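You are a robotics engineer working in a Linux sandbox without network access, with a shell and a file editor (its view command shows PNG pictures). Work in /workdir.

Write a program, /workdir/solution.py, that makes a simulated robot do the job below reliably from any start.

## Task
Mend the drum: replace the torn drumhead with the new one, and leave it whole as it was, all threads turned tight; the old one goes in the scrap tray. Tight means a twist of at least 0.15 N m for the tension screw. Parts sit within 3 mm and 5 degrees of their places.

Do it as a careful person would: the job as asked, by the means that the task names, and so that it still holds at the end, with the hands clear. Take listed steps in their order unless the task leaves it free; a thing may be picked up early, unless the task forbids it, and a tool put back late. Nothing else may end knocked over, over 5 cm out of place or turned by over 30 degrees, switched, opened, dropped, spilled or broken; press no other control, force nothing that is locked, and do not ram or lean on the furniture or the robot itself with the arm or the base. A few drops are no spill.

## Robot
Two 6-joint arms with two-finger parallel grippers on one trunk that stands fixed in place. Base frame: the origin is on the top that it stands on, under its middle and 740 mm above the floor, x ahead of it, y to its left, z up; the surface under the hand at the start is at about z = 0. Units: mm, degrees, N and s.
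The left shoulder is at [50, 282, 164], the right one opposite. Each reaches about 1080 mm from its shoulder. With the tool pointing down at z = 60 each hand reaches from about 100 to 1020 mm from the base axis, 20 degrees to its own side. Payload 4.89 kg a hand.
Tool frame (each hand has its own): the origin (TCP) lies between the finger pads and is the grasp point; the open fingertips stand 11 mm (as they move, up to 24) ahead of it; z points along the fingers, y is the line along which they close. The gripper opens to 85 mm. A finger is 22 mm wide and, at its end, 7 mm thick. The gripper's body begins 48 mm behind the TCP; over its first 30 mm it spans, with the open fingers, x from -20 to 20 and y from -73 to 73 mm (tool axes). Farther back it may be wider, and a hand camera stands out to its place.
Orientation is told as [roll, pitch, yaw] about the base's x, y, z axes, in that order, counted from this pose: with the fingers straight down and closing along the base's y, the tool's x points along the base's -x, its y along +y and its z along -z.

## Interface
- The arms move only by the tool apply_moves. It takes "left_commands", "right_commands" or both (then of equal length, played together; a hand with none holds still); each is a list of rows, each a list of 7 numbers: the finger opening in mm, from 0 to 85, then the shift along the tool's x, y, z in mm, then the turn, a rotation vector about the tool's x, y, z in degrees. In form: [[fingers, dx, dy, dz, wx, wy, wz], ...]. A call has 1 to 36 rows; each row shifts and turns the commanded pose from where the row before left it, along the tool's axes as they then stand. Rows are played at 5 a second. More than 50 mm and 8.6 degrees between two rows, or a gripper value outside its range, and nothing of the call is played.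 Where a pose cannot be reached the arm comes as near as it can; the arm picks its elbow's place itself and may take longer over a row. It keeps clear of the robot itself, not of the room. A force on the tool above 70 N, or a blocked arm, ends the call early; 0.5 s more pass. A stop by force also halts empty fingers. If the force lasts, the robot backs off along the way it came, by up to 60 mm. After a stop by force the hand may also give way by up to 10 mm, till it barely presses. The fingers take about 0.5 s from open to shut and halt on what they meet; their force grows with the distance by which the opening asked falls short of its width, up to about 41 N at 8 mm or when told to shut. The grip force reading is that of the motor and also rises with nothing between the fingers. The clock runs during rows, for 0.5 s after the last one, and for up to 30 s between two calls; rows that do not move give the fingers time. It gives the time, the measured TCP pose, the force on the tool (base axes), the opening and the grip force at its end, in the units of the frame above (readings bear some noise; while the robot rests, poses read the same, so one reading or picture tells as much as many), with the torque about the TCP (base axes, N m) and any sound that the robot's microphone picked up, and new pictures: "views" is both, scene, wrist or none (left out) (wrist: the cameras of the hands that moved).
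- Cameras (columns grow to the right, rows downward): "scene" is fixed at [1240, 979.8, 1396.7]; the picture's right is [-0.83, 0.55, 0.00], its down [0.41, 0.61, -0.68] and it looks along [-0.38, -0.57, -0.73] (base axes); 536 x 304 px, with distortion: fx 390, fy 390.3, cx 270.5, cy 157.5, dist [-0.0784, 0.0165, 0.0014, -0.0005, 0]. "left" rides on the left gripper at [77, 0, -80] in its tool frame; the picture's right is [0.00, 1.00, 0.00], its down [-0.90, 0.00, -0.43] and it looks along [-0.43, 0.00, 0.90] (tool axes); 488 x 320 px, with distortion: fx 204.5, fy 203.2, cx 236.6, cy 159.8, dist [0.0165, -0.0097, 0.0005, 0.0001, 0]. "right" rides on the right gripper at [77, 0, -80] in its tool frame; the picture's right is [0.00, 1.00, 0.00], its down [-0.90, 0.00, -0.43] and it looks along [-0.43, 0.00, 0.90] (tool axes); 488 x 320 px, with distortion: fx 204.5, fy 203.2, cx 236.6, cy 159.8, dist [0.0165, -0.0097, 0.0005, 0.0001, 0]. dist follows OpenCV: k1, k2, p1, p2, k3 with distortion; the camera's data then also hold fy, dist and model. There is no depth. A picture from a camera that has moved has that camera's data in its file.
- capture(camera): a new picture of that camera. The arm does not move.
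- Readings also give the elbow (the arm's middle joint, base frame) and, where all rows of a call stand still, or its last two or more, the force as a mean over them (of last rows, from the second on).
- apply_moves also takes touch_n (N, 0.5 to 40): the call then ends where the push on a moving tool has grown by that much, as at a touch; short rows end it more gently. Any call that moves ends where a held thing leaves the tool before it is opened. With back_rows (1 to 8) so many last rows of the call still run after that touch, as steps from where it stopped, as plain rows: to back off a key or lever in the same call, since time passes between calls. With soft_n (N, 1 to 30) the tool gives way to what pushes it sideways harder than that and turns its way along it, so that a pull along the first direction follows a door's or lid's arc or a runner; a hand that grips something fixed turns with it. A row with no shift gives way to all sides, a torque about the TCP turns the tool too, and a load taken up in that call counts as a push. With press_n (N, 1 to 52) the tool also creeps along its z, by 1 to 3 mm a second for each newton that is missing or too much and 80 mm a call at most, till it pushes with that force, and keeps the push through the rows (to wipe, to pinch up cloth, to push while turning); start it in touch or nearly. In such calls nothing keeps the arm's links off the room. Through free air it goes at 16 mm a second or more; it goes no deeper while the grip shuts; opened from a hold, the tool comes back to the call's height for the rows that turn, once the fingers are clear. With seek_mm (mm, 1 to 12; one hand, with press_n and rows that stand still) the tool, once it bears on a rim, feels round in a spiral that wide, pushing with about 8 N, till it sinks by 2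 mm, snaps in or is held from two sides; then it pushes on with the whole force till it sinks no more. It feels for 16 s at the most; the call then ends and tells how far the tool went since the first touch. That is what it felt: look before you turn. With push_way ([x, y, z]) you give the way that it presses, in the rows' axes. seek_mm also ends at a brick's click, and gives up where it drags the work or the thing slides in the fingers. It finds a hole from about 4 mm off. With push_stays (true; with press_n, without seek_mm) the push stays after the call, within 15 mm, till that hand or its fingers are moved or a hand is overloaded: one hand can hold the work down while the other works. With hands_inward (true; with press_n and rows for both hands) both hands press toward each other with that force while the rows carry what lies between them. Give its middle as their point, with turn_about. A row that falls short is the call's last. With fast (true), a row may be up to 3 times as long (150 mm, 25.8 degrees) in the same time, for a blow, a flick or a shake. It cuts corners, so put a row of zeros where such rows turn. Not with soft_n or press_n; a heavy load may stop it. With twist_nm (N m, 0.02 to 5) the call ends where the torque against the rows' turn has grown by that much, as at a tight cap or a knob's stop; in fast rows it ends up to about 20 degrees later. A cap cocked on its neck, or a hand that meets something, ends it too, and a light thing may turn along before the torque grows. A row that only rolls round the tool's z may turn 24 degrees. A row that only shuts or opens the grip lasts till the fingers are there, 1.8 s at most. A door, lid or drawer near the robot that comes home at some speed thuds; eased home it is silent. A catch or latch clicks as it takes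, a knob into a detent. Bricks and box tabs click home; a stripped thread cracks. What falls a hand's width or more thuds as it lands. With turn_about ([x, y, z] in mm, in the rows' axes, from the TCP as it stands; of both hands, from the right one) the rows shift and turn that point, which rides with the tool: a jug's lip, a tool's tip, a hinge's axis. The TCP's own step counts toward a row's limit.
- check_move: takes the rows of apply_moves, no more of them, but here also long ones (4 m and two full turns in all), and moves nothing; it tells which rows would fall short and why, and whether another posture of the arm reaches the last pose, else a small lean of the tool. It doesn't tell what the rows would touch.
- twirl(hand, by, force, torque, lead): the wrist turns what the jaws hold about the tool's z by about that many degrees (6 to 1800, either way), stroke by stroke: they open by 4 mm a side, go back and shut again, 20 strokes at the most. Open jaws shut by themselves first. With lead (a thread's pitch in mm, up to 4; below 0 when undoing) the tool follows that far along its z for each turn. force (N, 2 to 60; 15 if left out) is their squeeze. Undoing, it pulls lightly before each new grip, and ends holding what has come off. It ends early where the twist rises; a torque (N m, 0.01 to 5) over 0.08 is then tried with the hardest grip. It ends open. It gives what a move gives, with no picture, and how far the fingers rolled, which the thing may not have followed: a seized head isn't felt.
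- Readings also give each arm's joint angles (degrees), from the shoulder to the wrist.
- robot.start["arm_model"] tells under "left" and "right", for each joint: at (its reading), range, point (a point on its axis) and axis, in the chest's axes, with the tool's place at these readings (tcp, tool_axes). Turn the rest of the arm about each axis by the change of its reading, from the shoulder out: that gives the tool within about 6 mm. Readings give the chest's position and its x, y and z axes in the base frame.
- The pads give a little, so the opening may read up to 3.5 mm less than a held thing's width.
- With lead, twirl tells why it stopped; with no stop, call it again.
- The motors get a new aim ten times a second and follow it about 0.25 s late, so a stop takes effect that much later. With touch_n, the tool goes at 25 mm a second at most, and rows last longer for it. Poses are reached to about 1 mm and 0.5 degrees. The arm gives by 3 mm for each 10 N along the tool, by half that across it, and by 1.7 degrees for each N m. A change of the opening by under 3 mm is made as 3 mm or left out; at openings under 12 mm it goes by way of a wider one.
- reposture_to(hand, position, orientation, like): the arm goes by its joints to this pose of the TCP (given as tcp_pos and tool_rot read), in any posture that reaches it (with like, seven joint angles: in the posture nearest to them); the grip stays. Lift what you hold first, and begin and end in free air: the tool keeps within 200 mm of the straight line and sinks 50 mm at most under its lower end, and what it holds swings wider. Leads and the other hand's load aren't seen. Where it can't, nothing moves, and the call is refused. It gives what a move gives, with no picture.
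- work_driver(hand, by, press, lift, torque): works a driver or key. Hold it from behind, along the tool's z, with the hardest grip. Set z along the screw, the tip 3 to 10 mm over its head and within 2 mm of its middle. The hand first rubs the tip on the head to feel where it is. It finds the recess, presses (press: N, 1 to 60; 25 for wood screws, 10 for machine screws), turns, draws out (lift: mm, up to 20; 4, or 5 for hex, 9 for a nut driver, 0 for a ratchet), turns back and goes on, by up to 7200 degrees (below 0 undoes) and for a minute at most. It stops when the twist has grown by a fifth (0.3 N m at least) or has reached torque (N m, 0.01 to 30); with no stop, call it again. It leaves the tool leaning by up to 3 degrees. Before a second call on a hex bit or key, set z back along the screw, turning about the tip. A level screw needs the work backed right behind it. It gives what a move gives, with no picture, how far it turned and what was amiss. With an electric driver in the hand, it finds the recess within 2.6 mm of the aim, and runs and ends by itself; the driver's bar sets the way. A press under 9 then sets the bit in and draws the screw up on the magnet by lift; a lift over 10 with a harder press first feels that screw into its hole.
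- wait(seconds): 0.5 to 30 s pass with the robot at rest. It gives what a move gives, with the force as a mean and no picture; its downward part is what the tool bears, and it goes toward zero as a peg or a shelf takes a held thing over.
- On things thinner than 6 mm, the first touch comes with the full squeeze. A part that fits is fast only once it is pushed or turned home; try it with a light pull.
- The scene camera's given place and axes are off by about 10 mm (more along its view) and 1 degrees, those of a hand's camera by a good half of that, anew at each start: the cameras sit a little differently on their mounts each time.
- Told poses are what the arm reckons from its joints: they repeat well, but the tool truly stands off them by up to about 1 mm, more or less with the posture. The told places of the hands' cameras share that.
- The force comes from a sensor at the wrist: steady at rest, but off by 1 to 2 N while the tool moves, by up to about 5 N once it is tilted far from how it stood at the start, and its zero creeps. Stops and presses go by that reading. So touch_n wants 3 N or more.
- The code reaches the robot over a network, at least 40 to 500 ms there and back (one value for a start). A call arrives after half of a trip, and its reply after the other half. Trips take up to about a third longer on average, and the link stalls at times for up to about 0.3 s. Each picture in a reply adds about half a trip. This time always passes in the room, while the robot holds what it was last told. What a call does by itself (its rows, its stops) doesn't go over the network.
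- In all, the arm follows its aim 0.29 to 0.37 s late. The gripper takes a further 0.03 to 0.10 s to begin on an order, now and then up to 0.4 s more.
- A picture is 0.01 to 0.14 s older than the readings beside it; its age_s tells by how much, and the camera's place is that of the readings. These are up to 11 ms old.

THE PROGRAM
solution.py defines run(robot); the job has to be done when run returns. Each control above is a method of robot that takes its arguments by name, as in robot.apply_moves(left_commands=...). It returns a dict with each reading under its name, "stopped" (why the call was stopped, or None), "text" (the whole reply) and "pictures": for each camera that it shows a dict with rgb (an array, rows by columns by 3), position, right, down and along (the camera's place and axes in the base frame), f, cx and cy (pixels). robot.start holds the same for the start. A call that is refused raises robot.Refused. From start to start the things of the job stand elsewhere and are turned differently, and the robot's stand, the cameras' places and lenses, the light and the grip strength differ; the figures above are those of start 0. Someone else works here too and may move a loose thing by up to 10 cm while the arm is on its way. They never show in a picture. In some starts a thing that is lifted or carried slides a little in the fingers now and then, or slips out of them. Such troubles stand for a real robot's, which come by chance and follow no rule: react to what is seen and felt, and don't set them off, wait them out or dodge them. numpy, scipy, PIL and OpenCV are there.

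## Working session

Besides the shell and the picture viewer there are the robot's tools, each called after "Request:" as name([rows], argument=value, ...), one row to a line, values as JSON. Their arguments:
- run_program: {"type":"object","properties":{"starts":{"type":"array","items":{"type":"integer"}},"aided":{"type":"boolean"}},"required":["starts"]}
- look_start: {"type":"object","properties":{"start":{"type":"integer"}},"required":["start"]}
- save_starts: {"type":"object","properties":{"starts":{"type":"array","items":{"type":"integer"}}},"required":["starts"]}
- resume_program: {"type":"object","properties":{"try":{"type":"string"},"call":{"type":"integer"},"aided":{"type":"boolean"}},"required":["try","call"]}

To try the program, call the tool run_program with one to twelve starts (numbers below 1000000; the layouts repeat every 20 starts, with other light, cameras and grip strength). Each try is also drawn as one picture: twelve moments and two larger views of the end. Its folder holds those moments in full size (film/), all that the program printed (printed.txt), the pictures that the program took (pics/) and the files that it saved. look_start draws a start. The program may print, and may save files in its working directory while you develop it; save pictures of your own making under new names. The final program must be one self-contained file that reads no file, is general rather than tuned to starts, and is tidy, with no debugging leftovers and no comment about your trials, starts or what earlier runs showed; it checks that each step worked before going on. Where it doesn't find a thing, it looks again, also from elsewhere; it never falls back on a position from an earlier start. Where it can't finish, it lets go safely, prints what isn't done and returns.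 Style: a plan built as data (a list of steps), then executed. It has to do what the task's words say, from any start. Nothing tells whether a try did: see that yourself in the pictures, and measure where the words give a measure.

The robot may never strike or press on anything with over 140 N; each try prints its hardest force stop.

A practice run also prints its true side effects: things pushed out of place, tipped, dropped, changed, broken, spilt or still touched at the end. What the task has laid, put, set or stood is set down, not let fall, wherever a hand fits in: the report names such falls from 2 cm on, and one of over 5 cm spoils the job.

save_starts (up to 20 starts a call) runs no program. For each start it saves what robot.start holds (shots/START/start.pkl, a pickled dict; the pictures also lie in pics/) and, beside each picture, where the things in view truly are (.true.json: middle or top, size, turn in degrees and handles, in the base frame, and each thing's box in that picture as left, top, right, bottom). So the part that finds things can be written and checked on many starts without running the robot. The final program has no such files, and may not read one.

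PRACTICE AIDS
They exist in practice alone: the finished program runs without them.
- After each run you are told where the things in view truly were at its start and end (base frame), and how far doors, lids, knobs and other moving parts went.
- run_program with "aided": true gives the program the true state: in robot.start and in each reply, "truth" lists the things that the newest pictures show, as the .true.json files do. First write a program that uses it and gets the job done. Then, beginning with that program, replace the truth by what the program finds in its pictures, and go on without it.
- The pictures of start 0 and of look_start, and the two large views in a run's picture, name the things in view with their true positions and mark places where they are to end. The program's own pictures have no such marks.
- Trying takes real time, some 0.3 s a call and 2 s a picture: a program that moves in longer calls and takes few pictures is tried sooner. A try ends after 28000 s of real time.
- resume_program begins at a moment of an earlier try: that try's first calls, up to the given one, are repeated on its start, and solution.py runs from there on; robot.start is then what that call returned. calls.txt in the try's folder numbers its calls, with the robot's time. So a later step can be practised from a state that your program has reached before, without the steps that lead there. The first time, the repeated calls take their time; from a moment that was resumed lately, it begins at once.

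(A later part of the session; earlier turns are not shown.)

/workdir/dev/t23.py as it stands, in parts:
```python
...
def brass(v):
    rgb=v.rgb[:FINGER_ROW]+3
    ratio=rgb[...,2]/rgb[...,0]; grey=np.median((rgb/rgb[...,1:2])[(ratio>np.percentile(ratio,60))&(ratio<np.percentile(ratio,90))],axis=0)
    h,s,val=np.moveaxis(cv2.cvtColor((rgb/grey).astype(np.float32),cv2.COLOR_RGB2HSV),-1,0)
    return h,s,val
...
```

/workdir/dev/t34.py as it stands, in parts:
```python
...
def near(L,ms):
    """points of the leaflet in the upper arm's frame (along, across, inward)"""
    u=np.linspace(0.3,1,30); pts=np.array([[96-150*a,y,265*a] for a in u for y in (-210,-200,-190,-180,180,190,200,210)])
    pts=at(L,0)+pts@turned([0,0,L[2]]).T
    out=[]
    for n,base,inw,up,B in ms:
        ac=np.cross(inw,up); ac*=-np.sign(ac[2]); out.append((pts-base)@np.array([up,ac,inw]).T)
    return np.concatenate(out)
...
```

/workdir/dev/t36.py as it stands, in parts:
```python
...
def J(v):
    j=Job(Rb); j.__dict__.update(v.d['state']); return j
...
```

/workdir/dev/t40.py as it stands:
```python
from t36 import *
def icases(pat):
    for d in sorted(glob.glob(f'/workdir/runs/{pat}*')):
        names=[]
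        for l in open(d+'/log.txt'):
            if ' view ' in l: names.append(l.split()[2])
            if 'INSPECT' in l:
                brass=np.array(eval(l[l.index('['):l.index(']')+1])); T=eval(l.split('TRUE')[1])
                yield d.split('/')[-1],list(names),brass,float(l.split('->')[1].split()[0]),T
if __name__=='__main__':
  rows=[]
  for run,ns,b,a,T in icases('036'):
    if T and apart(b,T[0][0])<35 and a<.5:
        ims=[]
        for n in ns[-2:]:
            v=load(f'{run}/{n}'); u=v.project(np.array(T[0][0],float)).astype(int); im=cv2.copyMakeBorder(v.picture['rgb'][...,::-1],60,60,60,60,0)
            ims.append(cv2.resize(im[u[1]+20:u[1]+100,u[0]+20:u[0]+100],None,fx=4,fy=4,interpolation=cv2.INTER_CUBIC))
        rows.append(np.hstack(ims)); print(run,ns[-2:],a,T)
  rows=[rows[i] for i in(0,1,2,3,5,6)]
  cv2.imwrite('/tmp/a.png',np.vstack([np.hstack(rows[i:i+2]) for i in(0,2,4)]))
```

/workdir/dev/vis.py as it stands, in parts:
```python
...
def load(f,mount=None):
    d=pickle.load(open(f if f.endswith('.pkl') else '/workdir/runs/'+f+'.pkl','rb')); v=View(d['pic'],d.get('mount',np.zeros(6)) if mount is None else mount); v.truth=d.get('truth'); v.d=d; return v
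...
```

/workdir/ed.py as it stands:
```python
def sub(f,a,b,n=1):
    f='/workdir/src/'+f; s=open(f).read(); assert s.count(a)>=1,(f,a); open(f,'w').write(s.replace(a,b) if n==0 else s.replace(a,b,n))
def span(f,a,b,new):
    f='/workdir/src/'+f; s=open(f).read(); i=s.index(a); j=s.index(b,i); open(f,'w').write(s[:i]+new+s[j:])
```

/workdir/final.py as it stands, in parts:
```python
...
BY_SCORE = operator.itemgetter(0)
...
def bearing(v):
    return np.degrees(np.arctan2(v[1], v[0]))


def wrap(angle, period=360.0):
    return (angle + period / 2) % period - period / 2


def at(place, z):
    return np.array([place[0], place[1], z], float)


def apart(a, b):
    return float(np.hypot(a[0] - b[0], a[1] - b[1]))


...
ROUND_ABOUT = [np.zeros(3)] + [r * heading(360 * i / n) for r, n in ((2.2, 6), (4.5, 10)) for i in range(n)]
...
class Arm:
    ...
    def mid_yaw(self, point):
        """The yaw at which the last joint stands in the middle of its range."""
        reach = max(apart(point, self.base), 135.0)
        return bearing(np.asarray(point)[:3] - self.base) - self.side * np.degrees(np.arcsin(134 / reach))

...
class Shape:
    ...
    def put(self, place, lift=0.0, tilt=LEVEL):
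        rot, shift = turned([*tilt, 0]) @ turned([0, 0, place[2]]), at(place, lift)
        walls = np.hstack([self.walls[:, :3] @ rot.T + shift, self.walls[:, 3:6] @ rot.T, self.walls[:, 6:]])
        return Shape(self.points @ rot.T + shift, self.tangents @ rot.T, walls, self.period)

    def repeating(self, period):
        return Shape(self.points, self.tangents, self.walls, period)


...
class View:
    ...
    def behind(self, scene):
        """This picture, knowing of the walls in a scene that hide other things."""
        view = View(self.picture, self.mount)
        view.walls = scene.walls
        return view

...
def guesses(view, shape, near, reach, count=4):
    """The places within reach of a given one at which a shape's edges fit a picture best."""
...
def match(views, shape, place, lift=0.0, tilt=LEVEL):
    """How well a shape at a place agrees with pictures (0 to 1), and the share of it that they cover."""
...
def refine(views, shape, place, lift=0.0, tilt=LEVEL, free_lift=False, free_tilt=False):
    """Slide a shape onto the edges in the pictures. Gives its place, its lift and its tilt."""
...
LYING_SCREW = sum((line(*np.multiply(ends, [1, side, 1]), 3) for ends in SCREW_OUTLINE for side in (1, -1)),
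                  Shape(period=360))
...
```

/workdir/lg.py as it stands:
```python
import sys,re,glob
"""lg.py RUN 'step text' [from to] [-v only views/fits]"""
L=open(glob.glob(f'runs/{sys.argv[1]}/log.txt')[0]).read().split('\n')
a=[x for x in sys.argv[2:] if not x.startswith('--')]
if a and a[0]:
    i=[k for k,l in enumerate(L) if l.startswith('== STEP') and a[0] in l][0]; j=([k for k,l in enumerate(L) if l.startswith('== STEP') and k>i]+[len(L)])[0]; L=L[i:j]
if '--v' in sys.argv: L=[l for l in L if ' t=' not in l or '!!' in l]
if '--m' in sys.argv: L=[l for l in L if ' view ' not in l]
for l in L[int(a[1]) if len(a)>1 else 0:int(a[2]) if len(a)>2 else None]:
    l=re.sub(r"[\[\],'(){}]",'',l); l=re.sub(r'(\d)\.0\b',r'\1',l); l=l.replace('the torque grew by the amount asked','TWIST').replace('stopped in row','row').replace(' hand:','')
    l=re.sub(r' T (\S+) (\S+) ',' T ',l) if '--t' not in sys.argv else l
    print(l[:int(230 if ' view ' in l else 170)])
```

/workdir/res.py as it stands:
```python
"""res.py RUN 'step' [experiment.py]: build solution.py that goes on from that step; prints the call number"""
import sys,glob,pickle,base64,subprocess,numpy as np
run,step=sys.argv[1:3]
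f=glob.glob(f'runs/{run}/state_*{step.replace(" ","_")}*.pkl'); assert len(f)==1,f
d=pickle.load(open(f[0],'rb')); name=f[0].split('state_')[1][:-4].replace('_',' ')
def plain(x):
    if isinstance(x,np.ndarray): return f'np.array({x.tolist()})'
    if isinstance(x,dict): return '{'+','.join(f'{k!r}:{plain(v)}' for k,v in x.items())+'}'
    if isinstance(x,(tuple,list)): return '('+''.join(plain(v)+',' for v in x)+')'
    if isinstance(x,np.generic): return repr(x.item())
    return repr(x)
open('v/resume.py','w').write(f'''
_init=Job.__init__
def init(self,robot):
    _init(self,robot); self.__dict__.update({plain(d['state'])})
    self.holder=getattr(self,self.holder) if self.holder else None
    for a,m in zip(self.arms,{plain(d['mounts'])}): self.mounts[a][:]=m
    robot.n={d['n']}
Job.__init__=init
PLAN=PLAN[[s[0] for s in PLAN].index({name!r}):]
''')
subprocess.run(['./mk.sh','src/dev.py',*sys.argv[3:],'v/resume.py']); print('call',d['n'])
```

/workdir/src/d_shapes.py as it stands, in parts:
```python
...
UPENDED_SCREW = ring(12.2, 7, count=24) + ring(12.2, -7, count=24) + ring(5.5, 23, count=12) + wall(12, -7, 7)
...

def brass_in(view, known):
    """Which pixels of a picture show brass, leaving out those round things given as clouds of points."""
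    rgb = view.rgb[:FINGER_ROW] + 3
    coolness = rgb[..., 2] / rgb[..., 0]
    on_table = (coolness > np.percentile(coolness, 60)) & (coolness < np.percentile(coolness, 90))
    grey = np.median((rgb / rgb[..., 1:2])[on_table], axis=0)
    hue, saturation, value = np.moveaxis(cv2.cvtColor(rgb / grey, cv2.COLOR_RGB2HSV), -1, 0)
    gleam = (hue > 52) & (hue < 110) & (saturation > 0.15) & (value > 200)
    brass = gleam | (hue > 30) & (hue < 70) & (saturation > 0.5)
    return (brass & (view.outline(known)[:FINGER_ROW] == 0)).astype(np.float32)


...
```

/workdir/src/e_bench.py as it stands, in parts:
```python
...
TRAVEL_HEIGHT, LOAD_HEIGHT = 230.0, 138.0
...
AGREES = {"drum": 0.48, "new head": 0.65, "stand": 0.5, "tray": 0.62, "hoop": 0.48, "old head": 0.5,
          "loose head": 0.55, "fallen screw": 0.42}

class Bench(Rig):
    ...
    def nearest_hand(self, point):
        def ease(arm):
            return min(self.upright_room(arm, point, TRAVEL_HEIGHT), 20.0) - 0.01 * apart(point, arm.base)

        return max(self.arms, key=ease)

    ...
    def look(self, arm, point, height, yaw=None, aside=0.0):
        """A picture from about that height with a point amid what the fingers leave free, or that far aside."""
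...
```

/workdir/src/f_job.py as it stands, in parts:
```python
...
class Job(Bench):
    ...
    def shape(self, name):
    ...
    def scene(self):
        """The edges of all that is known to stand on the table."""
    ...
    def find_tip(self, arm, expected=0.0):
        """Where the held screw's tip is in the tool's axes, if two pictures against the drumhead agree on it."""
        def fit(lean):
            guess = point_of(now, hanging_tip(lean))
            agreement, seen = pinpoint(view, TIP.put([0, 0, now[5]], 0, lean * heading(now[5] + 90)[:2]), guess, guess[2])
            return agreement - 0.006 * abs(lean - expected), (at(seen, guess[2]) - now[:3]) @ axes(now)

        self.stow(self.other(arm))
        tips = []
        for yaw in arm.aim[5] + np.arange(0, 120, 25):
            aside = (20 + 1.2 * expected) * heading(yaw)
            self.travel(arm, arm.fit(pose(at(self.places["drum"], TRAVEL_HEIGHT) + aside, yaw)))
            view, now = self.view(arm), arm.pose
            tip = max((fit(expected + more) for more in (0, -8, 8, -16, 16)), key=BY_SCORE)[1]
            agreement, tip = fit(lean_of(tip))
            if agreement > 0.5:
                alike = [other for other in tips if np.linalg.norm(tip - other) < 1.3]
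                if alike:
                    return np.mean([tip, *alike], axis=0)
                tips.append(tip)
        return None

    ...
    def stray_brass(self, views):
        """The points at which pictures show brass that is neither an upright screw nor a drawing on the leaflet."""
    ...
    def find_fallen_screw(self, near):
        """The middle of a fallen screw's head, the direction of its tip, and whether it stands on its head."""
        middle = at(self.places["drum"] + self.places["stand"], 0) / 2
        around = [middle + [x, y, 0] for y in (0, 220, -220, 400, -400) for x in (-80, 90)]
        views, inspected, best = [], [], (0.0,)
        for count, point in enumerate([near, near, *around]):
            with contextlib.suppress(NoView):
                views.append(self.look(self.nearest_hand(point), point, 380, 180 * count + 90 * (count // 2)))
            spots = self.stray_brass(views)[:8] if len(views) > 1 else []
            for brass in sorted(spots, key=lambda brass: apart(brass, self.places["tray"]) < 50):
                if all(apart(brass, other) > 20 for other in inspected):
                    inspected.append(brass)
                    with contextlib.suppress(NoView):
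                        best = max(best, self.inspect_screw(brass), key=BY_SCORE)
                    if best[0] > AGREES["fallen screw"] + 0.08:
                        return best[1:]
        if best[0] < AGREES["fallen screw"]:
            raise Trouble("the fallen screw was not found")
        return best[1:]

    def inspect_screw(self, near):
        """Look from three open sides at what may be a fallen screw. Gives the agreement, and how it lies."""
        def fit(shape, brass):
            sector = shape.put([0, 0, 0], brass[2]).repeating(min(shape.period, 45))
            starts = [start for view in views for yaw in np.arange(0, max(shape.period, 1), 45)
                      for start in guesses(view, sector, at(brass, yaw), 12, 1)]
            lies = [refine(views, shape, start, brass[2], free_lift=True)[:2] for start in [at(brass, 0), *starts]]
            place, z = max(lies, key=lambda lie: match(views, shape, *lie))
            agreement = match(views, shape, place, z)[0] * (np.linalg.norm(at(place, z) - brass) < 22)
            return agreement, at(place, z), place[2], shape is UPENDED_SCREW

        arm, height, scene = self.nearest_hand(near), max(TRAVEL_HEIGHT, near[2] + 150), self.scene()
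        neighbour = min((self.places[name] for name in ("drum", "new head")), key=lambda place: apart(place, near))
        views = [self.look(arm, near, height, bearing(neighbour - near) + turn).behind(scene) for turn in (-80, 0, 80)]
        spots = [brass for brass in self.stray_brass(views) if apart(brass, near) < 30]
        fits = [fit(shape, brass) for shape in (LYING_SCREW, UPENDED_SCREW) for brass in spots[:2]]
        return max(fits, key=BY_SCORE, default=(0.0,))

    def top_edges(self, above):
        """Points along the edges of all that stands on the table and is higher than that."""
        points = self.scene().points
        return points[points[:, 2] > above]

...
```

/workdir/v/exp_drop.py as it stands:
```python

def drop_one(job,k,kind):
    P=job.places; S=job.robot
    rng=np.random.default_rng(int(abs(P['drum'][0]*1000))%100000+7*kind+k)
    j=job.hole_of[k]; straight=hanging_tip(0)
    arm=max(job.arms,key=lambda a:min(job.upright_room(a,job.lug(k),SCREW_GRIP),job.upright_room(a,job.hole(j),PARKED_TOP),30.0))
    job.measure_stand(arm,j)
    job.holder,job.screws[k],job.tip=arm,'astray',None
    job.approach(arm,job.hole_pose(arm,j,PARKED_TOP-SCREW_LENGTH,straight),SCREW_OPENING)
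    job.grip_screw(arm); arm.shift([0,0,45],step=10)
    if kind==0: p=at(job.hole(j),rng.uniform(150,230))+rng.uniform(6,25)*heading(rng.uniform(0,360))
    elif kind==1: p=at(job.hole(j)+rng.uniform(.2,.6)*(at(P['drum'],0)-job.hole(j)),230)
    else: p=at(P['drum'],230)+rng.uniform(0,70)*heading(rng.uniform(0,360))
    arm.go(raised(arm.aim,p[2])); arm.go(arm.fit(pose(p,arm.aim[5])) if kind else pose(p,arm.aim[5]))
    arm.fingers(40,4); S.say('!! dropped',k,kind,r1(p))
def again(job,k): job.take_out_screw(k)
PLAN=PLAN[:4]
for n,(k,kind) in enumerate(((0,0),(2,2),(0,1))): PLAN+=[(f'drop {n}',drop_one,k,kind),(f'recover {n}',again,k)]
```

```bash
cd /workdir/dev; cat > t43.py <<'EOF'
from t40 import *
V=[load(f'037_start143/{n}') for n in ['v0431l', 'v0433l', 'v0435l']]; j=J(V[0]); sc=j.scene(); B=[v.behind(sc) for v in V]
b=j.stray_brass(B)[0]; print(j.stray_brass(B)[:4])
pl,z,_=refine(B,LYING_SCREW,np.array([458,55,85.]),13,free_lift=True); print(pl,z,match(B,LYING_SCREW,pl,z),[match([v],LYING_SCREW,pl,z) for v in B])
sector=LYING_SCREW.put([0,0,0],b[2]).repeating(45)
for yaw in range(0,360,45):
  for v in B:
    for g in guesses(v,sector,at(b,yaw),12,1):
        pl,z,_=refine(B,LYING_SCREW,g,b[2],free_lift=True); print(yaw,g,pl,round(z),round(match(B,LYING_SCREW,pl,z)[0],2))
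EOF
python t43.py
```

```text
[[447. 268.  10.]
 [456.  55.  10.]
 [447. 238.  10.]]
[455.97  55.2   82.99] 17.961324307617343 (0.5256564042592848, 1.0) [(0.5409851938076286, 1.0), (0.5664530124838477, 1.0), (0.4695310064863779, 1.0)]
0 [445.   261.    -2.59] [444.05 260.75  -0.26] 7 0.17
0 [445.   276.    -2.59] [445.06 277.28  -1.69] 10 0.16
45 [437.5  256.    66.31] [439.87 254.76  72.55] 12 0.1
45 [437.5  256.    66.31] [439.87 254.76  72.55] 12 0.1
90 [455.   256.    91.39] [454.24 254.24  90.48] 13 0.12
90 [457.5  263.5   83.43] [455.82 263.02  84.06] 15 0.14
135 [450.   276.   124.45] [455.34 279.34 117.28] 8 -0.02
135 [445.   271.   136.39] [447.82 272.83 140.2 ] 7 0.1
180 [445.   261.   177.41] [444.1  260.45 179.27] 7 0.16
180 [445.   276.   177.41] [445.07 278.02 176.6 ] 7 0.15
225 [447.5  278.5  246.31] [450.22 285.16 249.81] 11 0.24
225 [447.5  263.5  242.32] [451.43 263.67 241.25] 8 0.22
270 [452.5  268.5  271.39] [450.88 278.69 271.9 ] -8 0.22
270 [452.5  268.5  271.39] [450.88 278.69 271.9 ] -8 0.22
315 [440.   263.5  296.48] [438.5  264.92 297.07] 10 0.15
315 [447.5 268.5 292.5] [447.82 273.56 296.97] 5 0.13
```

```bash
cd /workdir/dev; sed -i 's/b=j.stray_brass(B)\[0\]/b=j.stray_brass(B)[1]/' t43.py; python t43.py | tail -n +4 | sort -k12 | awk '$1==90 || $1==45 || $NF>0.3'
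```

```text
0 [461.5  58.  -22.5] [459.14  59.07 -23.81] 16 0.4
0 [464.   60.5 -22.5] [461.52  60.41 -23.81] 28 0.43
0 [466.5   43.   -14.54] [466.27  43.8   -9.31] 26 0.46
135 [466.5  45.5 112.5] [465.13  41.72  95.68] 15 0.35
315 [456.5   60.5  336.31] [459.17  59.32 336.11] 17 0.4
315 [461.5   58.   336.31] [459.21  59.21 336.22] 17 0.4
315 [464.    60.5  336.31] [459.19  59.09 336.41] 17 0.4
45 [444.    43.    66.31] [447.61  39.97  75.24] 3 0.42
45 [449.    55.5   66.31] [450.    56.24  72.94] 19 0.36
45 [449.    58.    62.32] [449.99  56.29  72.9 ] 20 0.36
90 [454.    55.5   75.46] [450.78  55.66  75.72] 18 0.39
90 [456.5   50.5   83.43] [458.83  52.85  86.94] 4 0.4
90 [461.5   53.    91.39] [462.33  54.06  89.97] 13 0.35
[455.97  55.2   82.99] 17.961324307617343 (0.5256564042592848, 1.0) [(0.5409851938076286, 1.0), (0.5664530124838477, 1.0), (0.4695310064863779, 1.0)]
```

```bash
cd /workdir; cat > /tmp/e.py <<'EOF'
from ed import *
span('f_job.py','    def inspect_screw(','    def top_edges(','''    def inspect_screw(self, near):
        """Look from three open sides at what may be a fallen screw. Gives the agreement, and how it lies."""
        arm, height, scene = self.nearest_hand(near), max(TRAVEL_HEIGHT, near[2] + 150), self.scene()
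        neighbour = min((self.places[name] for name in ("drum", "new head")), key=lambda place: apart(place, near))
        views = [self.look(arm, near, height, bearing(neighbour - near) + turn).behind(scene) for turn in (-80, 0, 80)]
        spots = [brass for brass in self.stray_brass(views) if apart(brass, near) < 30]
        fits = [fallen_screw(views, shape, brass) for shape in (LYING_SCREW, UPENDED_SCREW) for brass in spots[:2]]
        return max(fits, key=BY_SCORE, default=(0.0,))

''')
sub('d_shapes.py','def brass_in(','''def fallen_screw(views, shape, brass):
    """How a screw lies with its head at a spot of brass: (agreement, head, direction, whether it is upended)."""
    def agreement(lie):
        return match(views, shape, *lie)[0] * (np.linalg.norm(at(*lie) - brass) < 22)

    z = brass[2] + 4
    starts = [at(brass + offset, yaw) for offset in ROUND_ABOUT[:7] for yaw in np.arange(0, max(shape.period, 1), 3)]
    starts = sorted(starts, key=lambda start: -agreement((start, z)))[:8]
    starts += [start for view in views for start in guesses(view, shape.put([0, 0, 0], z), at(brass, 0), 12)]
    place, z = max((refine(views, shape, start, z, free_lift=True)[:2] for start in starts), key=agreement)
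    return agreement((place, z)), at(place, z), place[2], shape is UPENDED_SCREW


def brass_in(''')
sub('e_bench.py','"fallen screw": 0.42}','"fallen screw": 0.44}')
sub('f_job.py','AGREES["fallen screw"] + 0.08','AGREES["fallen screw"] + 0.06')
EOF
PYTHONPATH=. python /tmp/e.py; cd dev; cat > t42.py <<'EOF'
from t40 import *
def one(c):
    run,ns,b,a,T=c; n=3 if run>='037' else 2; V=[load(f'{run}/{n}') for n in ns[-n:]]; j=J(V[0]); it=itertools.cycle(V); j.look=lambda *a:next(it); t0=time.time()
    r=j.inspect_screw(b); near=T and apart(b,T[0][0])<40
    return run,ns[-1],b,a,'->',round(r[0],2),*([r[1].round(),round(r[2]),r[3]] if len(r)>1 else []),(round(wrap(bearing(T[0][0]-r[1])-r[2])),round(apart(T[0][0],r[1])),T[0][2]) if near and len(r)>1 else 'miss' if near else 'ghost',round(time.time()-t0)
if __name__=='__main__':
    with ProcessPoolExecutor(2) as ex:
        for r in ex.map(one,[c for p in sys.argv[1:] for c in icases(p)]): print(*r)
EOF
OMP_NUM_THREADS=1 python t42.py 036 037 > /tmp/o.txt; grep -v ghost /tmp/o.txt | cut -c5-120; grep ghost /tmp/o.txt | awk -F'-> ' '{print $2}' | sort -r | head -4
```

```text
start140 v0157l [348. 187.  10.] 0.6 -> 0.6 [344. 183.  16.] 345 False (-1, 26, 79) 3
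start140 v0201l [624. 115.  10.] 0.64 -> 0.63 [626. 118.  15.] -175 False (-1, 26, 80) 3
start140 v0257r [609. -32. 112.] 0.64 -> 0.64 [608. -25. 116.] 261 False (0, 27, 79) 3
start140 v0285r [ 375. -110.   10.] 0.57 -> 0.56 [ 375. -105.   14.] 270 False (2, 27, 80) 3
start140 v0351l [408.  19.  10.] 0.58 -> 0.58 [404.  21.  16.] 356 False (-1, 26, 79) 3
start140 v0378r [375. -83.  10.] 0.6 -> 0.6 [376. -79.  15.] 270 False (0, 27, 80) 3
start141 v0178r [519. -47.  10.] 0.39 -> 0.53 [514. -46.  14.] 18 False (-4, 27, 79) 3
start141 v0268r [513. -47.  10.] 0.42 -> 0.51 [514. -49.  -4.] 19 False (2, 28, 79) 3
start141 v0348r [513. -47.  10.] 0.52 -> 0.51 [514. -46.  14.] 19 False (-4, 27, 79) 3
start141 v0380l [375.  16.  10.] 0.66 -> 0.67 [375.  20.  14.] 267 False (-1, 25, 80) 3
start141 v0438r [ 606. -149.  112.] 0.69 -> 0.7 [ 606. -151.  113.] 0 True (-49, 1, 180) 3
start141 v0466l [378.  34.  10.] 0.67 -> 0.67 [378.  37.  16.] 268 False (-1, 26, 79) 3
start141 v0514r [492. -71.  10.] 0.46 -> 0.0 miss 0
start141 v0600r [492. -62.  10.] 0.53 -> 0.0 miss 0
start141 v0625r [486. -59.  10.] 0.41 -> 0.43 [498. -64.   2.] 27 False (151, 8, 180) 3
start141 v0693r [510. -83. 112.] 0.0 -> 0.57 [488. -64.   1.] 0 True (-13, 2, 180) 3
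start141 v0697r [474. -56.  10.] 0.0 -> 0.62 [489. -64.   4.] 0 True (14, 1, 180) 3
start141 v0709r [492. -65.  10.] 0.53 -> 0.0 miss 0
start141 v0727r [489. -62.  10.] 0.42 -> 0.39 [491. -70.  18.] 25 False (71, 6, 180) 3
start143 v0167l [402. 109.  10.] 0.69 -> 0.69 [403. 104.  15.] 91 False (-1, 26, 79) 3
start143 v0194l [627. 229.  10.] 0.65 -> 0.63 [627. 226.  17.] 154 False (0, 26, 80) 3
start143 v0294l [462.  52.  10.] 0.38 -> 0.42 [456.  66.  17.] 349 False (87, 15, 86) 3
start143 v0348l [456.  52.  10.] 0.33 -> 0.39 [458.  70.   2.] 349 False (88, 11, 86) 3
start143 v0423l [456.  55.  10.] 0.3 -> 0.42 [457.  65.  13.] -10 False (88, 16, 86) 3
start143 v0475l [456.  55.  10.] 0.29 -> 0.41 [456.  66.  17.] 343 False (92, 16, 86) 3
start143 v0529l [456.  55.  10.] 0.28 -> 0.39 [462.  67.  13.] 211 False (-112, 14, 86) 3
start148 v0165r [387. -56.  10.] 0.66 -> 0.66 [388. -54.  15.] 198 False (2, 25, 79) 3
start148 v0194r [ 408. -110.   10.] 0.71 -> 0.71 [ 409. -105.   15.] 263 False (3, 26, 79) 3
start148 v0291r [594. -89. 112.] 0.7 -> 0.72 [593. -88. 114.] 0 True (-55, 1, 180) 3
start148 v0315r [ 399. -131.   10.] 0.75 -> 0.75 [ 400. -130.   12.] 0 True (-29, 1, 180) 3
start148 v0345r [375. -14.  10.] 0.66 -> 0.66 [374. -10.  15.] -90 False (3, 26, 79) 3
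start148 v0427r [450. -32.  10.] 0.59 -> 0.58 [445. -30.  10.] 2 False (-4, 27, 79) 3
start148 v0459r [ 399. -110.   10.] 0.66 -> 0.65 [ 398. -107.   15.] 270 False (3, 26, 80) 3
start155 v0151l [447. 148.  10.] 0.72 -> 0.73 [449. 151.  15.] 218 False (1, 25, 79) 3
start155 v0181l [624. 175.  10.] 0.63 -> 0.62 [626. 173.  17.] 153 False (-2, 26, 79) 3
start155 v0225r [ 498. -170.  112.] 0.57 -> 0.58 [ 496. -175.  116.] 115 False (2, 25, 80) 3
start155 v0253l [624. 172.  10.] 0.66 -> 0.63 [625. 169.  15.] 150 False (0, 26, 80) 3
start155 v0307r [369. -35.  10.] 0.64 -> 0.64 [372. -37.  14.] 97 False (1, 25, 79) 3
start155 v0336l [624. 178.  10.] 0.68 -> 0.66 [625. 174.  17.] 153 False (-1, 26, 79) 3
start158 v0159l [465.  16.  10.] 0.55 -> 0.58 [468.  16.  21.] 101 False (0, 26, 93) 3
start158 v0190l [525. 454.  10.] 0.75 -> 0.75 [525. 452.  15.] 89 False (0, 25, 79) 3
start158 v0234r [ 528. -116.  112.] 0.61 -> 0.62 [ 527. -120.  115.] 57 False (2, 26, 79) 3
start158 v0277r [375. -35.  10.] 0.59 -> 0.62 [374. -30.  13.] 280 False (-1, 24, 79) 3
start143 v0182l [459.  70.  10.] 0.0 -> 0.57 [456.  55.  18.] 83 False (-2, 26, 86) 3
start143 v0232l [459.  70.  10.] 0.0 -> 0.53 [456.  55.  18.] 83 False (-2, 26, 86) 3
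start143 v0302l [459.  70.  10.] 0.0 -> 0.54 [456.  55.  18.] 83 False (-2, 26, 86) 3
start143 v0364l [459.  73.  10.] 0.0 -> 0.56 [456.  55.  18.] 83 False (-2, 26, 86) 3
start143 v0435l [459.  73.  10.] 0.0 -> 0.53 [456.  55.  18.] 83 False (-2, 26, 86) 3
0.41 [437. 291.  14.] -95 False ghost 3
0.41 [437. 291.  12.] -94 False ghost 4
0.41 [436. 291.  12.] -93 False ghost 3
0.4 [438. 291.  14.] -95 False ghost 3
```

```bash
cd /workdir; cat > /tmp/e.py <<'EOF'
from ed import *
sub('d_shapes.py','return agreement((place, z)), at(place, z), place[2]','return agreement((place, z)), at(place, max(z, brass[2] - 3)), place[2]')
EOF
PYTHONPATH=. python /tmp/e.py; python res.py 036_start143 'recover 0' v/exp_drop.py
```

```text
call 152
```

Request:
resume_program(try="036_start143", call=280, aided=true)

```text
start 143: the program ran to its end; ended at 890 s after 147 calls; force stops 0; side effects: none; picture: runs/038_start143/film.png
truly, at the start (base frame, mm): small drum middle [468.0, -37.0, 50.0], turned 86.0 degrees; new drumhead middle [429.0, -341.0, 40.0], turned 72.0 degrees; drum hoop middle [468.0, -37.0, 102.0], turned 86.0 degrees; tension screw middle [405.0, 36.0, 94.0], turned 86.0 degrees; tension screw middle [395.0, -99.0, 94.0], turned 86.0 degrees; tension screw middle [531.0, -109.0, 94.0], turned 86.0 degrees; tension screw middle [541.0, 26.0, 94.0], turned 86.0 degrees; torn drumhead middle [468.0, -37.0, 92.0], turned 86.0 degrees; scrap tray top [448.0, 269.0, 5.0], turned 87.0 degrees; drumhead stand middle [429.0, -341.0, 24.0], turned 72.0 degrees; screw stand middle [532.0, 112.0, 23.0], turned 86.0 degrees; scrap tray middle [448.0, 269.0, 14.0], turned 87.0 degrees; drum leaflet middle [203.0, -60.0, 133.0], turned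 90.0 degrees
truly, at the end (base frame, mm): small drum middle [471.0, -36.0, 50.0], turned 88.0 degrees; new drumhead middle [429.0, -341.0, 40.0], turned 72.0 degrees; drum hoop middle [471.0, -38.0, 102.0], turned 88.0 degrees; tension screw middle [405.0, 34.0, 94.0], turned 88.0 degrees; tension screw middle [473.0, -37.0, 110.0], turned -146.0 degrees; tension screw middle [536.0, -107.0, 94.0], turned 88.0 degrees; tension screw middle [461.0, 126.0, 41.0], turned 10.0 degrees; torn drumhead middle [471.0, -38.0, 92.0], turned 88.0 degrees; scrap tray top [448.0, 270.0, 5.0], turned 87.0 degrees; screw stand middle [532.0, 117.0, 23.0], turned 83.0 degrees; drum leaflet middle [203.0, -60.0, 133.0], turned 90.0 degrees; scrap tray middle [448.0, 270.0, 14.0], turned 87.0 degrees; drumhead stand middle [429.0, -341.0, 24.0], turned 72.0 degrees
recover 1: the left arm has no clear way
recover 1: the left arm has no clear way
recover 1: the left arm has no clear way
recover 1: the left arm has no clear way
recover 1: the left arm has no clear way
Not done: recover 1; drop 2; recover 2
time 889.7 calls 299 cpu 29
```

```bash
cd /workdir; grep -E '^!!|PICK|INSPECT|TIP|STEP' runs/038_start143/log.txt | cut -c1-150 | head -30; python lg.py 038_start143 'recover 1' --m | grep -v '  pin\|  fit' | sed -n 8,32p
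```

```text
== STEP recover 0 call 152 
   INSPECT [462.0, 73.0, 10.0] -> 0.56 [455.8, 55.3, 18.4] 82 False TRUE [([460.0, 81.0, 11.0], -5.0, 86)]
   PICK [455.8, 55.3, 18.4] 82 False left (20, 0, 11, 180, -18, -20) room 0.4
   INSPECT [624.0, 253.0, 10.0] -> 0.64 [622.1, 245.7, 15.8] 177 False TRUE [([597.0, 247.0, 8.0], 90.0, 80)]
   PICK [622.1, 245.7, 15.8] 177 False left (0, 0, 25, 180, 0, 45) room 43.6
   TIP ([35.4, -1.8, 64.5], 36)
== STEP drop 1 call 236 
!! dropped 2 2 [458.0, -52.6, 230.0]
== STEP recover 1 call 249 
   INSPECT [441.0, -5.0, 112.0] -> 0.54 [437.3, -3.2, 116.2] 293 False TRUE [([447.0, -28.0, 110.0], -146.0, 79)]
   PICK [437.3, -3.2, 116.2] 293 False left (0, 0, 25, 180, 0, 45) room 4.7
!! TROUBLE Trouble('the left arm has no clear way')
!! TROUBLE Trouble('the left arm has no clear way')
!! TROUBLE Trouble('the left arm has no clear way')
!! TROUBLE Trouble('the left arm has no clear way')
!! TROUBLE Trouble('the left arm has no clear way')
== STEP let go call 293 
#261 t=826.3 r 420.3 -34.9 262 -0.1 0 -125.7 F 0.4 1.3 -0.3 T 0.03 o 40.4 0 
#263 t=829.5 r 466.9 -31.6 262.3 -0.3 0 -45.6 F 0.4 0.8 -0.5 T 0.02 o 40.4 0 
#265 t=832.7 r 471.1 15.5 261.9 -0.2 -0.1 34.4 F 0.1 0.8 -0.7 T 0.03 o 40.4 0 
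   INSPECT 441 -5 112 -> 0.54 437.3 -3.2 116.2 293 False TRUE 447 -28 110 -146 79
   PICK 437.3 -3.2 116.2 293 False left 0 0 25 180 0 45 room 4.7
#267 t=838.4 r 339.9 -287.6 400.1 0.5 -0.2 0.1 F 0.5 1 -0.6 T 0.03 o 40.4 0.1 
#268 t=842.4 l 432.3 7.8 230 -0.1 44.8 113.4 F -0.5 -0.2 0.3 T 0.03 o 38 0 
#269 t=846.7 l 432.8 7.2 140.8 -0.1 44.9 113.3 F -0.5 -0.3 0.9 T 0.06 o 38 0 touch_n: 5
#270 t=847.6 l 432.8 7.2 140.8 -0.1 44.9 113.3 F -0.4 -0.2 1.1 T 0.05 o 38 0 
#271 t=848.6 l 432.9 7.3 141.8 -0.1 44.9 113.3 F -0.5 0.1 0.8 T 0.03 o 38 0.2 
#272 t=852.2 l 432.6 7.4 125.1 -0.1 44.9 113.4 F -0.1 -0.7 1.9 T 0.08 o 38 0 touch_n: 4 row 13 left TOUCH
#273 t=853.1 l 432.8 7.3 126.4 -0.1 44.9 113.3 F -0.7 -0.9 0.9 T 0.13 o 38 0.2 
#274 t=854.5 l 432.6 7.3 126.9 0.5 45.1 113.8 F -0.54 -0.76 1.05 T 0.06 o 24 42.6 
#275 t=856.9 l 432.7 7.3 166.7 0.5 45.1 113.8 F -0.3 -0.4 -0.2 T 0.02 o 24 42.7 touch_n: 5
#276 t=859.3 l 445.7 23.1 230 0.2 0.2 113.4 F 0.1 0 -0.3 T -0.01 o 24 42.9 
!! TROUBLE Troublethe left arm has no clear way
#278 t=861.8 l 445.9 22.9 229.9 0.2 0.4 113.4 F -0.02 0.09 -0.28 T -0.01 o 24 42.3 touch_n: 4
#279 t=862.7 r 339.6 -287.7 399.8 0.2 0 0.2 F 0.24 1.04 -0.42 T 0.02 o 40.4 0.1 
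#280 t=863.9 l 462.8 -18.2 229.7 -0.3 0 113.4 F 0 1 -0.6 T 0.01 o 24 42.5 
!! TROUBLE Troublethe left arm has no clear way
#282 t=866.3 l 463.4 -17.8 229.7 -0.3 0 113.4 F -0.13 0.73 -0.38 T 0.01 o 24 42.9 touch_n: 4
#283 t=867.3 r 339.6 -287.9 399.8 0.2 0 0.1 F 0.14 1 -0.39 T 0.01 o 40.4 0 
#284 t=868.5 l 463 -16.9 230.6 0.2 0.3 113.4 F 0.6 0.5 -0.4 T -0.01 o 24 43.1 
!! TROUBLE Troublethe left arm has no clear way
#286 t=870.9 l 462.9 -16.9 230.5 0.2 0.3 113.4 F 0.43 0.75 -0.54 T -0.01 o 24 42.9 touch_n: 4
```

```bash
cd /workdir; cat > /tmp/e.py <<'EOF'
from ed import *
sub('f_job.py','''        tips = []
        for yaw in arm.aim[5] + np.arange(0, 120, 25):
''','''        tips, middle = [], arm.mid_yaw(self.places["drum"])
        off = np.clip(arm.aim[5] - middle, -130, 130)
        for yaw in middle + off - np.copysign(np.arange(0, 120, 25), off):
''')
EOF
PYTHONPATH=. python /tmp/e.py; ./mk.sh src/dev.py v/exp_drop.py
```

```text
(no output)
```

Request:
run_program(starts=[161,163,146,149,153,157], aided=true)

```text
start 161: the program ran to its end; ended at 929 s after 405 calls; force stops 0; side effects: none; picture: runs/039_start161/film.png
truly, at the start (base frame, mm): small drum middle [614.0, -225.0, 50.0], turned 99.0 degrees; new drumhead middle [410.0, -320.0, 40.0], turned 90.0 degrees; drum hoop middle [614.0, -225.0, 102.0], turned 99.0 degrees; tension screw middle [537.0, -168.0, 94.0], turned 99.0 degrees; tension screw middle [558.0, -302.0, 94.0], turned 99.0 degrees; tension screw middle [692.0, -281.0, 94.0], turned 99.0 degrees; tension screw middle [671.0, -147.0, 94.0], turned 99.0 degrees; torn drumhead middle [614.0, -225.0, 92.0], turned 99.0 degrees; scrap tray top [464.0, 273.0, 5.0], turned 107.0 degrees; drumhead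 stand middle [410.0, -320.0, 24.0], turned 90.0 degrees; screw stand middle [548.0, 63.0, 23.0], turned 112.0 degrees; scrap tray middle [464.0, 273.0, 14.0], turned 107.0 degrees; drum leaflet middle [201.0, -77.0, 133.0], turned 91.0 degrees
truly, at the end (base frame, mm): small drum middle [561.0, -133.0, 50.0], turned 100.0 degrees; new drumhead middle [410.0, -320.0, 40.0], turned 90.0 degrees; drum hoop middle [560.0, -133.0, 102.0], turned 100.0 degrees; tension screw middle [526.0, 53.0, 41.0], turned 76.0 degrees; tension screw middle [505.0, -211.0, 94.0], turned 100.0 degrees; tension screw middle [481.0, 34.0, 41.0], turned -144.0 degrees; tension screw middle [616.0, -54.0, 94.0], turned 100.0 degrees; torn drumhead middle [561.0, -134.0, 92.0], turned 100.0 degrees; scrap tray top [464.0, 273.0, 5.0], turned 107.0 degrees; screw stand middle [548.0, 62.0, 23.0], turned 113.0 degrees; scrap tray middle [464.0, 273.0, 14.0], turned 107.0 degrees; drumhead stand middle [410.0, -320.0, 24.0], turned 90.0 degrees; drum leaflet middle [200.0, -77.0, 133.0], turned 91.0 degrees
The drum is mended.
time 928.6 calls 405 cpu 66

start 163: the program ran to its end; ended at 1260 s after 532 calls; force stops 0; side effects: none; picture: runs/039_start163/film.png
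truly, at the start (base frame, mm): small drum middle [468.0, -37.0, 50.0], turned 86.0 degrees; new drumhead middle [429.0, -341.0, 40.0], turned 72.0 degrees; drum hoop middle [468.0, -37.0, 102.0], turned 86.0 degrees; tension screw middle [405.0, 36.0, 94.0], turned 86.0 degrees; tension screw middle [395.0, -99.0, 94.0], turned 86.0 degrees; tension screw middle [531.0, -109.0, 94.0], turned 86.0 degrees; tension screw middle [541.0, 26.0, 94.0], turned 86.0 degrees; torn drumhead middle [468.0, -37.0, 92.0], turned 86.0 degrees; scrap tray top [448.0, 269.0, 5.0], turned 87.0 degrees; scrap tray middle [448.0, 269.0, 14.0], turned 87.0 degrees; screw stand middle [532.0, 112.0, 23.0], turned 86.0 degrees; drumhead stand middle [429.0, -341.0, 24.0], turned 72.0 degrees
truly, at the end (base frame, mm): small drum middle [470.0, -34.0, 50.0], turned 86.0 degrees; new drumhead middle [429.0, -341.0, 40.0], turned 72.0 degrees; drum hoop middle [470.0, -34.0, 102.0], turned 86.0 degrees; tension screw middle [407.0, 38.0, 94.0], turned 86.0 degrees; tension screw middle [510.0, 114.0, 41.0], turned -117.0 degrees; tension screw middle [534.0, -106.0, 94.0], turned 86.0 degrees; tension screw middle [165.0, 165.0, 9.0], turned 108.0 degrees; torn drumhead middle [470.0, -34.0, 92.0], turned 86.0 degrees; scrap tray top [448.0, 269.0, 5.0], turned 87.0 degrees; drumhead stand middle [429.0, -341.0, 24.0], turned 72.0 degrees; scrap tray middle [448.0, 269.0, 14.0], turned 87.0 degrees
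recover 0: the fallen screw was not found
recover 0: the fallen screw was not found
recover 0: the fallen screw was not found
recover 0: the fallen screw was not found
recover 0: the fallen screw was not found
Not done: recover 0; drop 1; recover 1; drop 2; recover 2
time 1260.1 calls 532 cpu 79

start 146: the program ran to its end; ended at 1246 s after 535 calls; force stops 0; side effects: none; picture: runs/039_start146/film.png
truly, at the start (base frame, mm): small drum middle [504.0, -89.0, 50.0], turned 58.0 degrees; new drumhead middle [433.0, -343.0, 40.0], turned 79.0 degrees; drum hoop middle [504.0, -89.0, 102.0], turned 58.0 degrees; tension screw middle [483.0, 5.0, 94.0], turned 58.0 degrees; tension screw middle [410.0, -110.0, 94.0], turned 58.0 degrees; tension screw middle [525.0, -182.0, 94.0], turned 58.0 degrees; tension screw middle [598.0, -68.0, 94.0], turned 58.0 degrees; torn drumhead middle [504.0, -89.0, 92.0], turned 58.0 degrees; scrap tray top [470.0, 249.0, 5.0], turned 90.0 degrees; scrap tray middle [470.0, 249.0, 14.0], turned 90.0 degrees; screw stand middle [507.0, 86.0, 23.0], turned 102.0 degrees; drumhead stand middle [433.0, -343.0, 24.0], turned 79.0 degrees
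truly, at the end (base frame, mm): small drum middle [505.0, -88.0, 50.0], turned 58.0 degrees; new drumhead middle [433.0, -343.0, 40.0], turned 79.0 degrees; drum hoop middle [504.0, -88.0, 102.0], turned 58.0 degrees; tension screw middle [483.0, 6.0, 94.0], turned 58.0 degrees; tension screw middle [487.0, 83.0, 41.0], turned 128.0 degrees; tension screw middle [526.0, -182.0, 94.0], turned 58.0 degrees; tension screw middle [429.0, 95.0, 31.0], turned -53.0 degrees; torn drumhead middle [504.0, -88.0, 92.0], turned 58.0 degrees; scrap tray top [470.0, 249.0, 5.0], turned 90.0 degrees; drumhead stand middle [433.0, -343.0, 24.0], turned 79.0 degrees; scrap tray middle [470.0, 249.0, 14.0], turned 90.0 degrees
recover 1: the fallen screw was not found
recover 1: the fallen screw was not found
recover 1: the fallen screw was not found
recover 1: the fallen screw was not found
recover 1: the fallen screw was not found
Not done: recover 1; drop 2; recover 2
time 1246.3 calls 535 cpu 105

start 149: the program ran to its end; ended at 980 s after 433 calls; force stops 0; side effects: none; picture: runs/039_start149/film.png
truly, at the start (base frame, mm): small drum middle [574.0, 29.0, 50.0], turned 76.0 degrees; new drumhead middle [445.0, -214.0, 40.0], turned 68.0 degrees; drum hoop middle [574.0, 29.0, 102.0], turned 76.0 degrees; tension screw middle [525.0, 112.0, 94.0], turned 76.0 degrees; tension screw middle [492.0, -20.0, 94.0], turned 76.0 degrees; tension screw middle [623.0, -53.0, 94.0], turned 76.0 degrees; tension screw middle [657.0, 78.0, 94.0], turned 76.0 degrees; torn drumhead middle [574.0, 29.0, 92.0], turned 76.0 degrees; scrap tray top [450.0, 371.0, 5.0], turned 107.0 degrees; drumhead stand middle [445.0, -214.0, 24.0], turned 68.0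 degrees; scrap tray middle [450.0, 371.0, 14.0], turned 107.0 degrees; drum leaflet middle [197.0, -29.0, 133.0], turned 89.0 degrees; screw stand middle [476.0, 188.0, 23.0], turned 93.0 degrees
truly, at the end (base frame, mm): small drum middle [576.0, 31.0, 50.0], turned 76.0 degrees; new drumhead middle [445.0, -214.0, 40.0], turned 68.0 degrees; drum hoop middle [576.0, 32.0, 102.0], turned 76.0 degrees; tension screw middle [527.0, 114.0, 94.0], turned 76.0 degrees; tension screw middle [455.0, 189.0, 41.0], turned 66.0 degrees; tension screw middle [625.0, -51.0, 94.0], turned 76.0 degrees; tension screw middle [407.0, 188.0, 41.0], turned -133.0 degrees; torn drumhead middle [576.0, 32.0, 92.0], turned 76.0 degrees; scrap tray top [450.0, 374.0, 5.0], turned 107.0 degrees; screw stand middle [479.0, 190.0, 23.0], turned 92.0 degrees; scrap tray middle [450.0, 374.0, 14.0], turned 107.0 degrees; drum leaflet middle [195.0, -30.0, 133.0], turned 90.0 degrees; drumhead stand middle [445.0, -214.0, 24.0], turned 68.0 degrees
recover 0: the left hand met something on its way down
The drum is mended.
time 980.3 calls 433 cpu 92

start 153: the program ran to its end; ended at 1161 s after 528 calls; force stops 0; side effects: none; picture: runs/039_start153/film.png
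truly, at the start (base frame, mm): small drum middle [592.0, -119.0, 50.0], turned 97.0 degrees; new drumhead middle [416.0, -329.0, 40.0], turned 94.0 degrees; drum hoop middle [592.0, -119.0, 102.0], turned 97.0 degrees; tension screw middle [516.0, -59.0, 94.0], turned 97.0 degrees; tension screw middle [532.0, -194.0, 94.0], turned 97.0 degrees; tension screw middle [667.0, -178.0, 94.0], turned 97.0 degrees; tension screw middle [651.0, -43.0, 94.0], turned 97.0 degrees; torn drumhead middle [592.0, -119.0, 92.0], turned 97.0 degrees; scrap tray top [454.0, 298.0, 5.0], turned 97.0 degrees; drumhead stand middle [416.0, -329.0, 24.0], turned 94.0 degrees; screw stand middle [524.0, 74.0, 23.0], turned 101.0 degrees; scrap tray middle [454.0, 298.0, 14.0], turned 97.0 degrees; drum leaflet middle [200.0, -75.0, 133.0], turned 90.0 degrees
truly, at the end (base frame, mm): small drum middle [592.0, -119.0, 50.0], turned 96.0 degrees; new drumhead middle [416.0, -329.0, 40.0], turned 94.0 degrees; drum hoop middle [592.0, -119.0, 102.0], turned 96.0 degrees; tension screw middle [564.0, -184.0, 135.0], turned -34.0 degrees; tension screw middle [532.0, -194.0, 94.0], turned 96.0 degrees; tension screw middle [453.0, 60.0, 41.0], turned 25.0 degrees; tension screw middle [652.0, -44.0, 94.0], turned 96.0 degrees; torn drumhead middle [592.0, -119.0, 92.0], turned 96.0 degrees; scrap tray top [454.0, 298.0, 5.0], turned 97.0 degrees; drumhead stand middle [416.0, -329.0, 24.0], turned 94.0 degrees; scrap tray middle [454.0, 298.0, 14.0], turned 97.0 degrees
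recover 1: the fallen screw was not found
recover 1: the fallen screw was not found
recover 1: the fallen screw was not found
recover 1: the fallen screw was not found
recover 1: the fallen screw was not found
Not done: recover 1; drop 2; recover 2
time 1161.2 calls 528 cpu 81

start 157: the program ran to its end; ended at 874 s after 359 calls; force stops 0; side effects: none; picture: runs/039_start157/film.png
truly, at the start (base frame, mm): small drum middle [506.0, -72.0, 50.0], turned 70.0 degrees; new drumhead middle [435.0, -340.0, 40.0], turned 104.0 degrees; drum hoop middle [506.0, -72.0, 102.0], turned 70.0 degrees; tension screw middle [465.0, 15.0, 94.0], turned 70.0 degrees; tension screw middle [419.0, -113.0, 94.0], turned 70.0 degrees; tension screw middle [547.0, -159.0, 94.0], turned 70.0 degrees; tension screw middle [593.0, -31.0, 94.0], turned 70.0 degrees; torn drumhead middle [506.0, -72.0, 92.0], turned 70.0 degrees; scrap tray top [459.0, 305.0, 5.0], turned 98.0 degrees; drumhead stand middle [435.0, -340.0, 24.0], turned 104.0 degrees; scrap tray middle [459.0, 305.0, 14.0], turned 98.0 degrees; screw stand middle [505.0, 123.0, 23.0], turned 77.0 degrees
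truly, at the end (base frame, mm): small drum middle [506.0, -71.0, 50.0], turned 70.0 degrees; new drumhead middle [435.0, -340.0, 40.0], turned 104.0 degrees; drum hoop middle [506.0, -71.0, 102.0], turned 70.0 degrees; tension screw middle [464.0, 16.0, 94.0], turned 70.0 degrees; tension screw middle [484.0, 128.0, 41.0], turned 142.0 degrees; tension screw middle [547.0, -158.0, 94.0], turned 70.0 degrees; tension screw middle [437.0, 139.0, 41.0], turned -28.0 degrees; torn drumhead middle [505.0, -71.0, 92.0], turned 70.0 degrees; scrap tray top [459.0, 305.0, 5.0], turned 98.0 degrees; screw stand middle [507.0, 123.0, 23.0], turned 77.0 degrees; scrap tray middle [459.0, 305.0, 14.0], turned 98.0 degrees; drum leaflet middle [207.0, -88.0, 133.0], turned 90.0 degrees; drumhead stand middle [435.0, -340.0, 24.0], turned 104.0 degrees
The drum is mended.
time 873.7 calls 359 cpu 81
```

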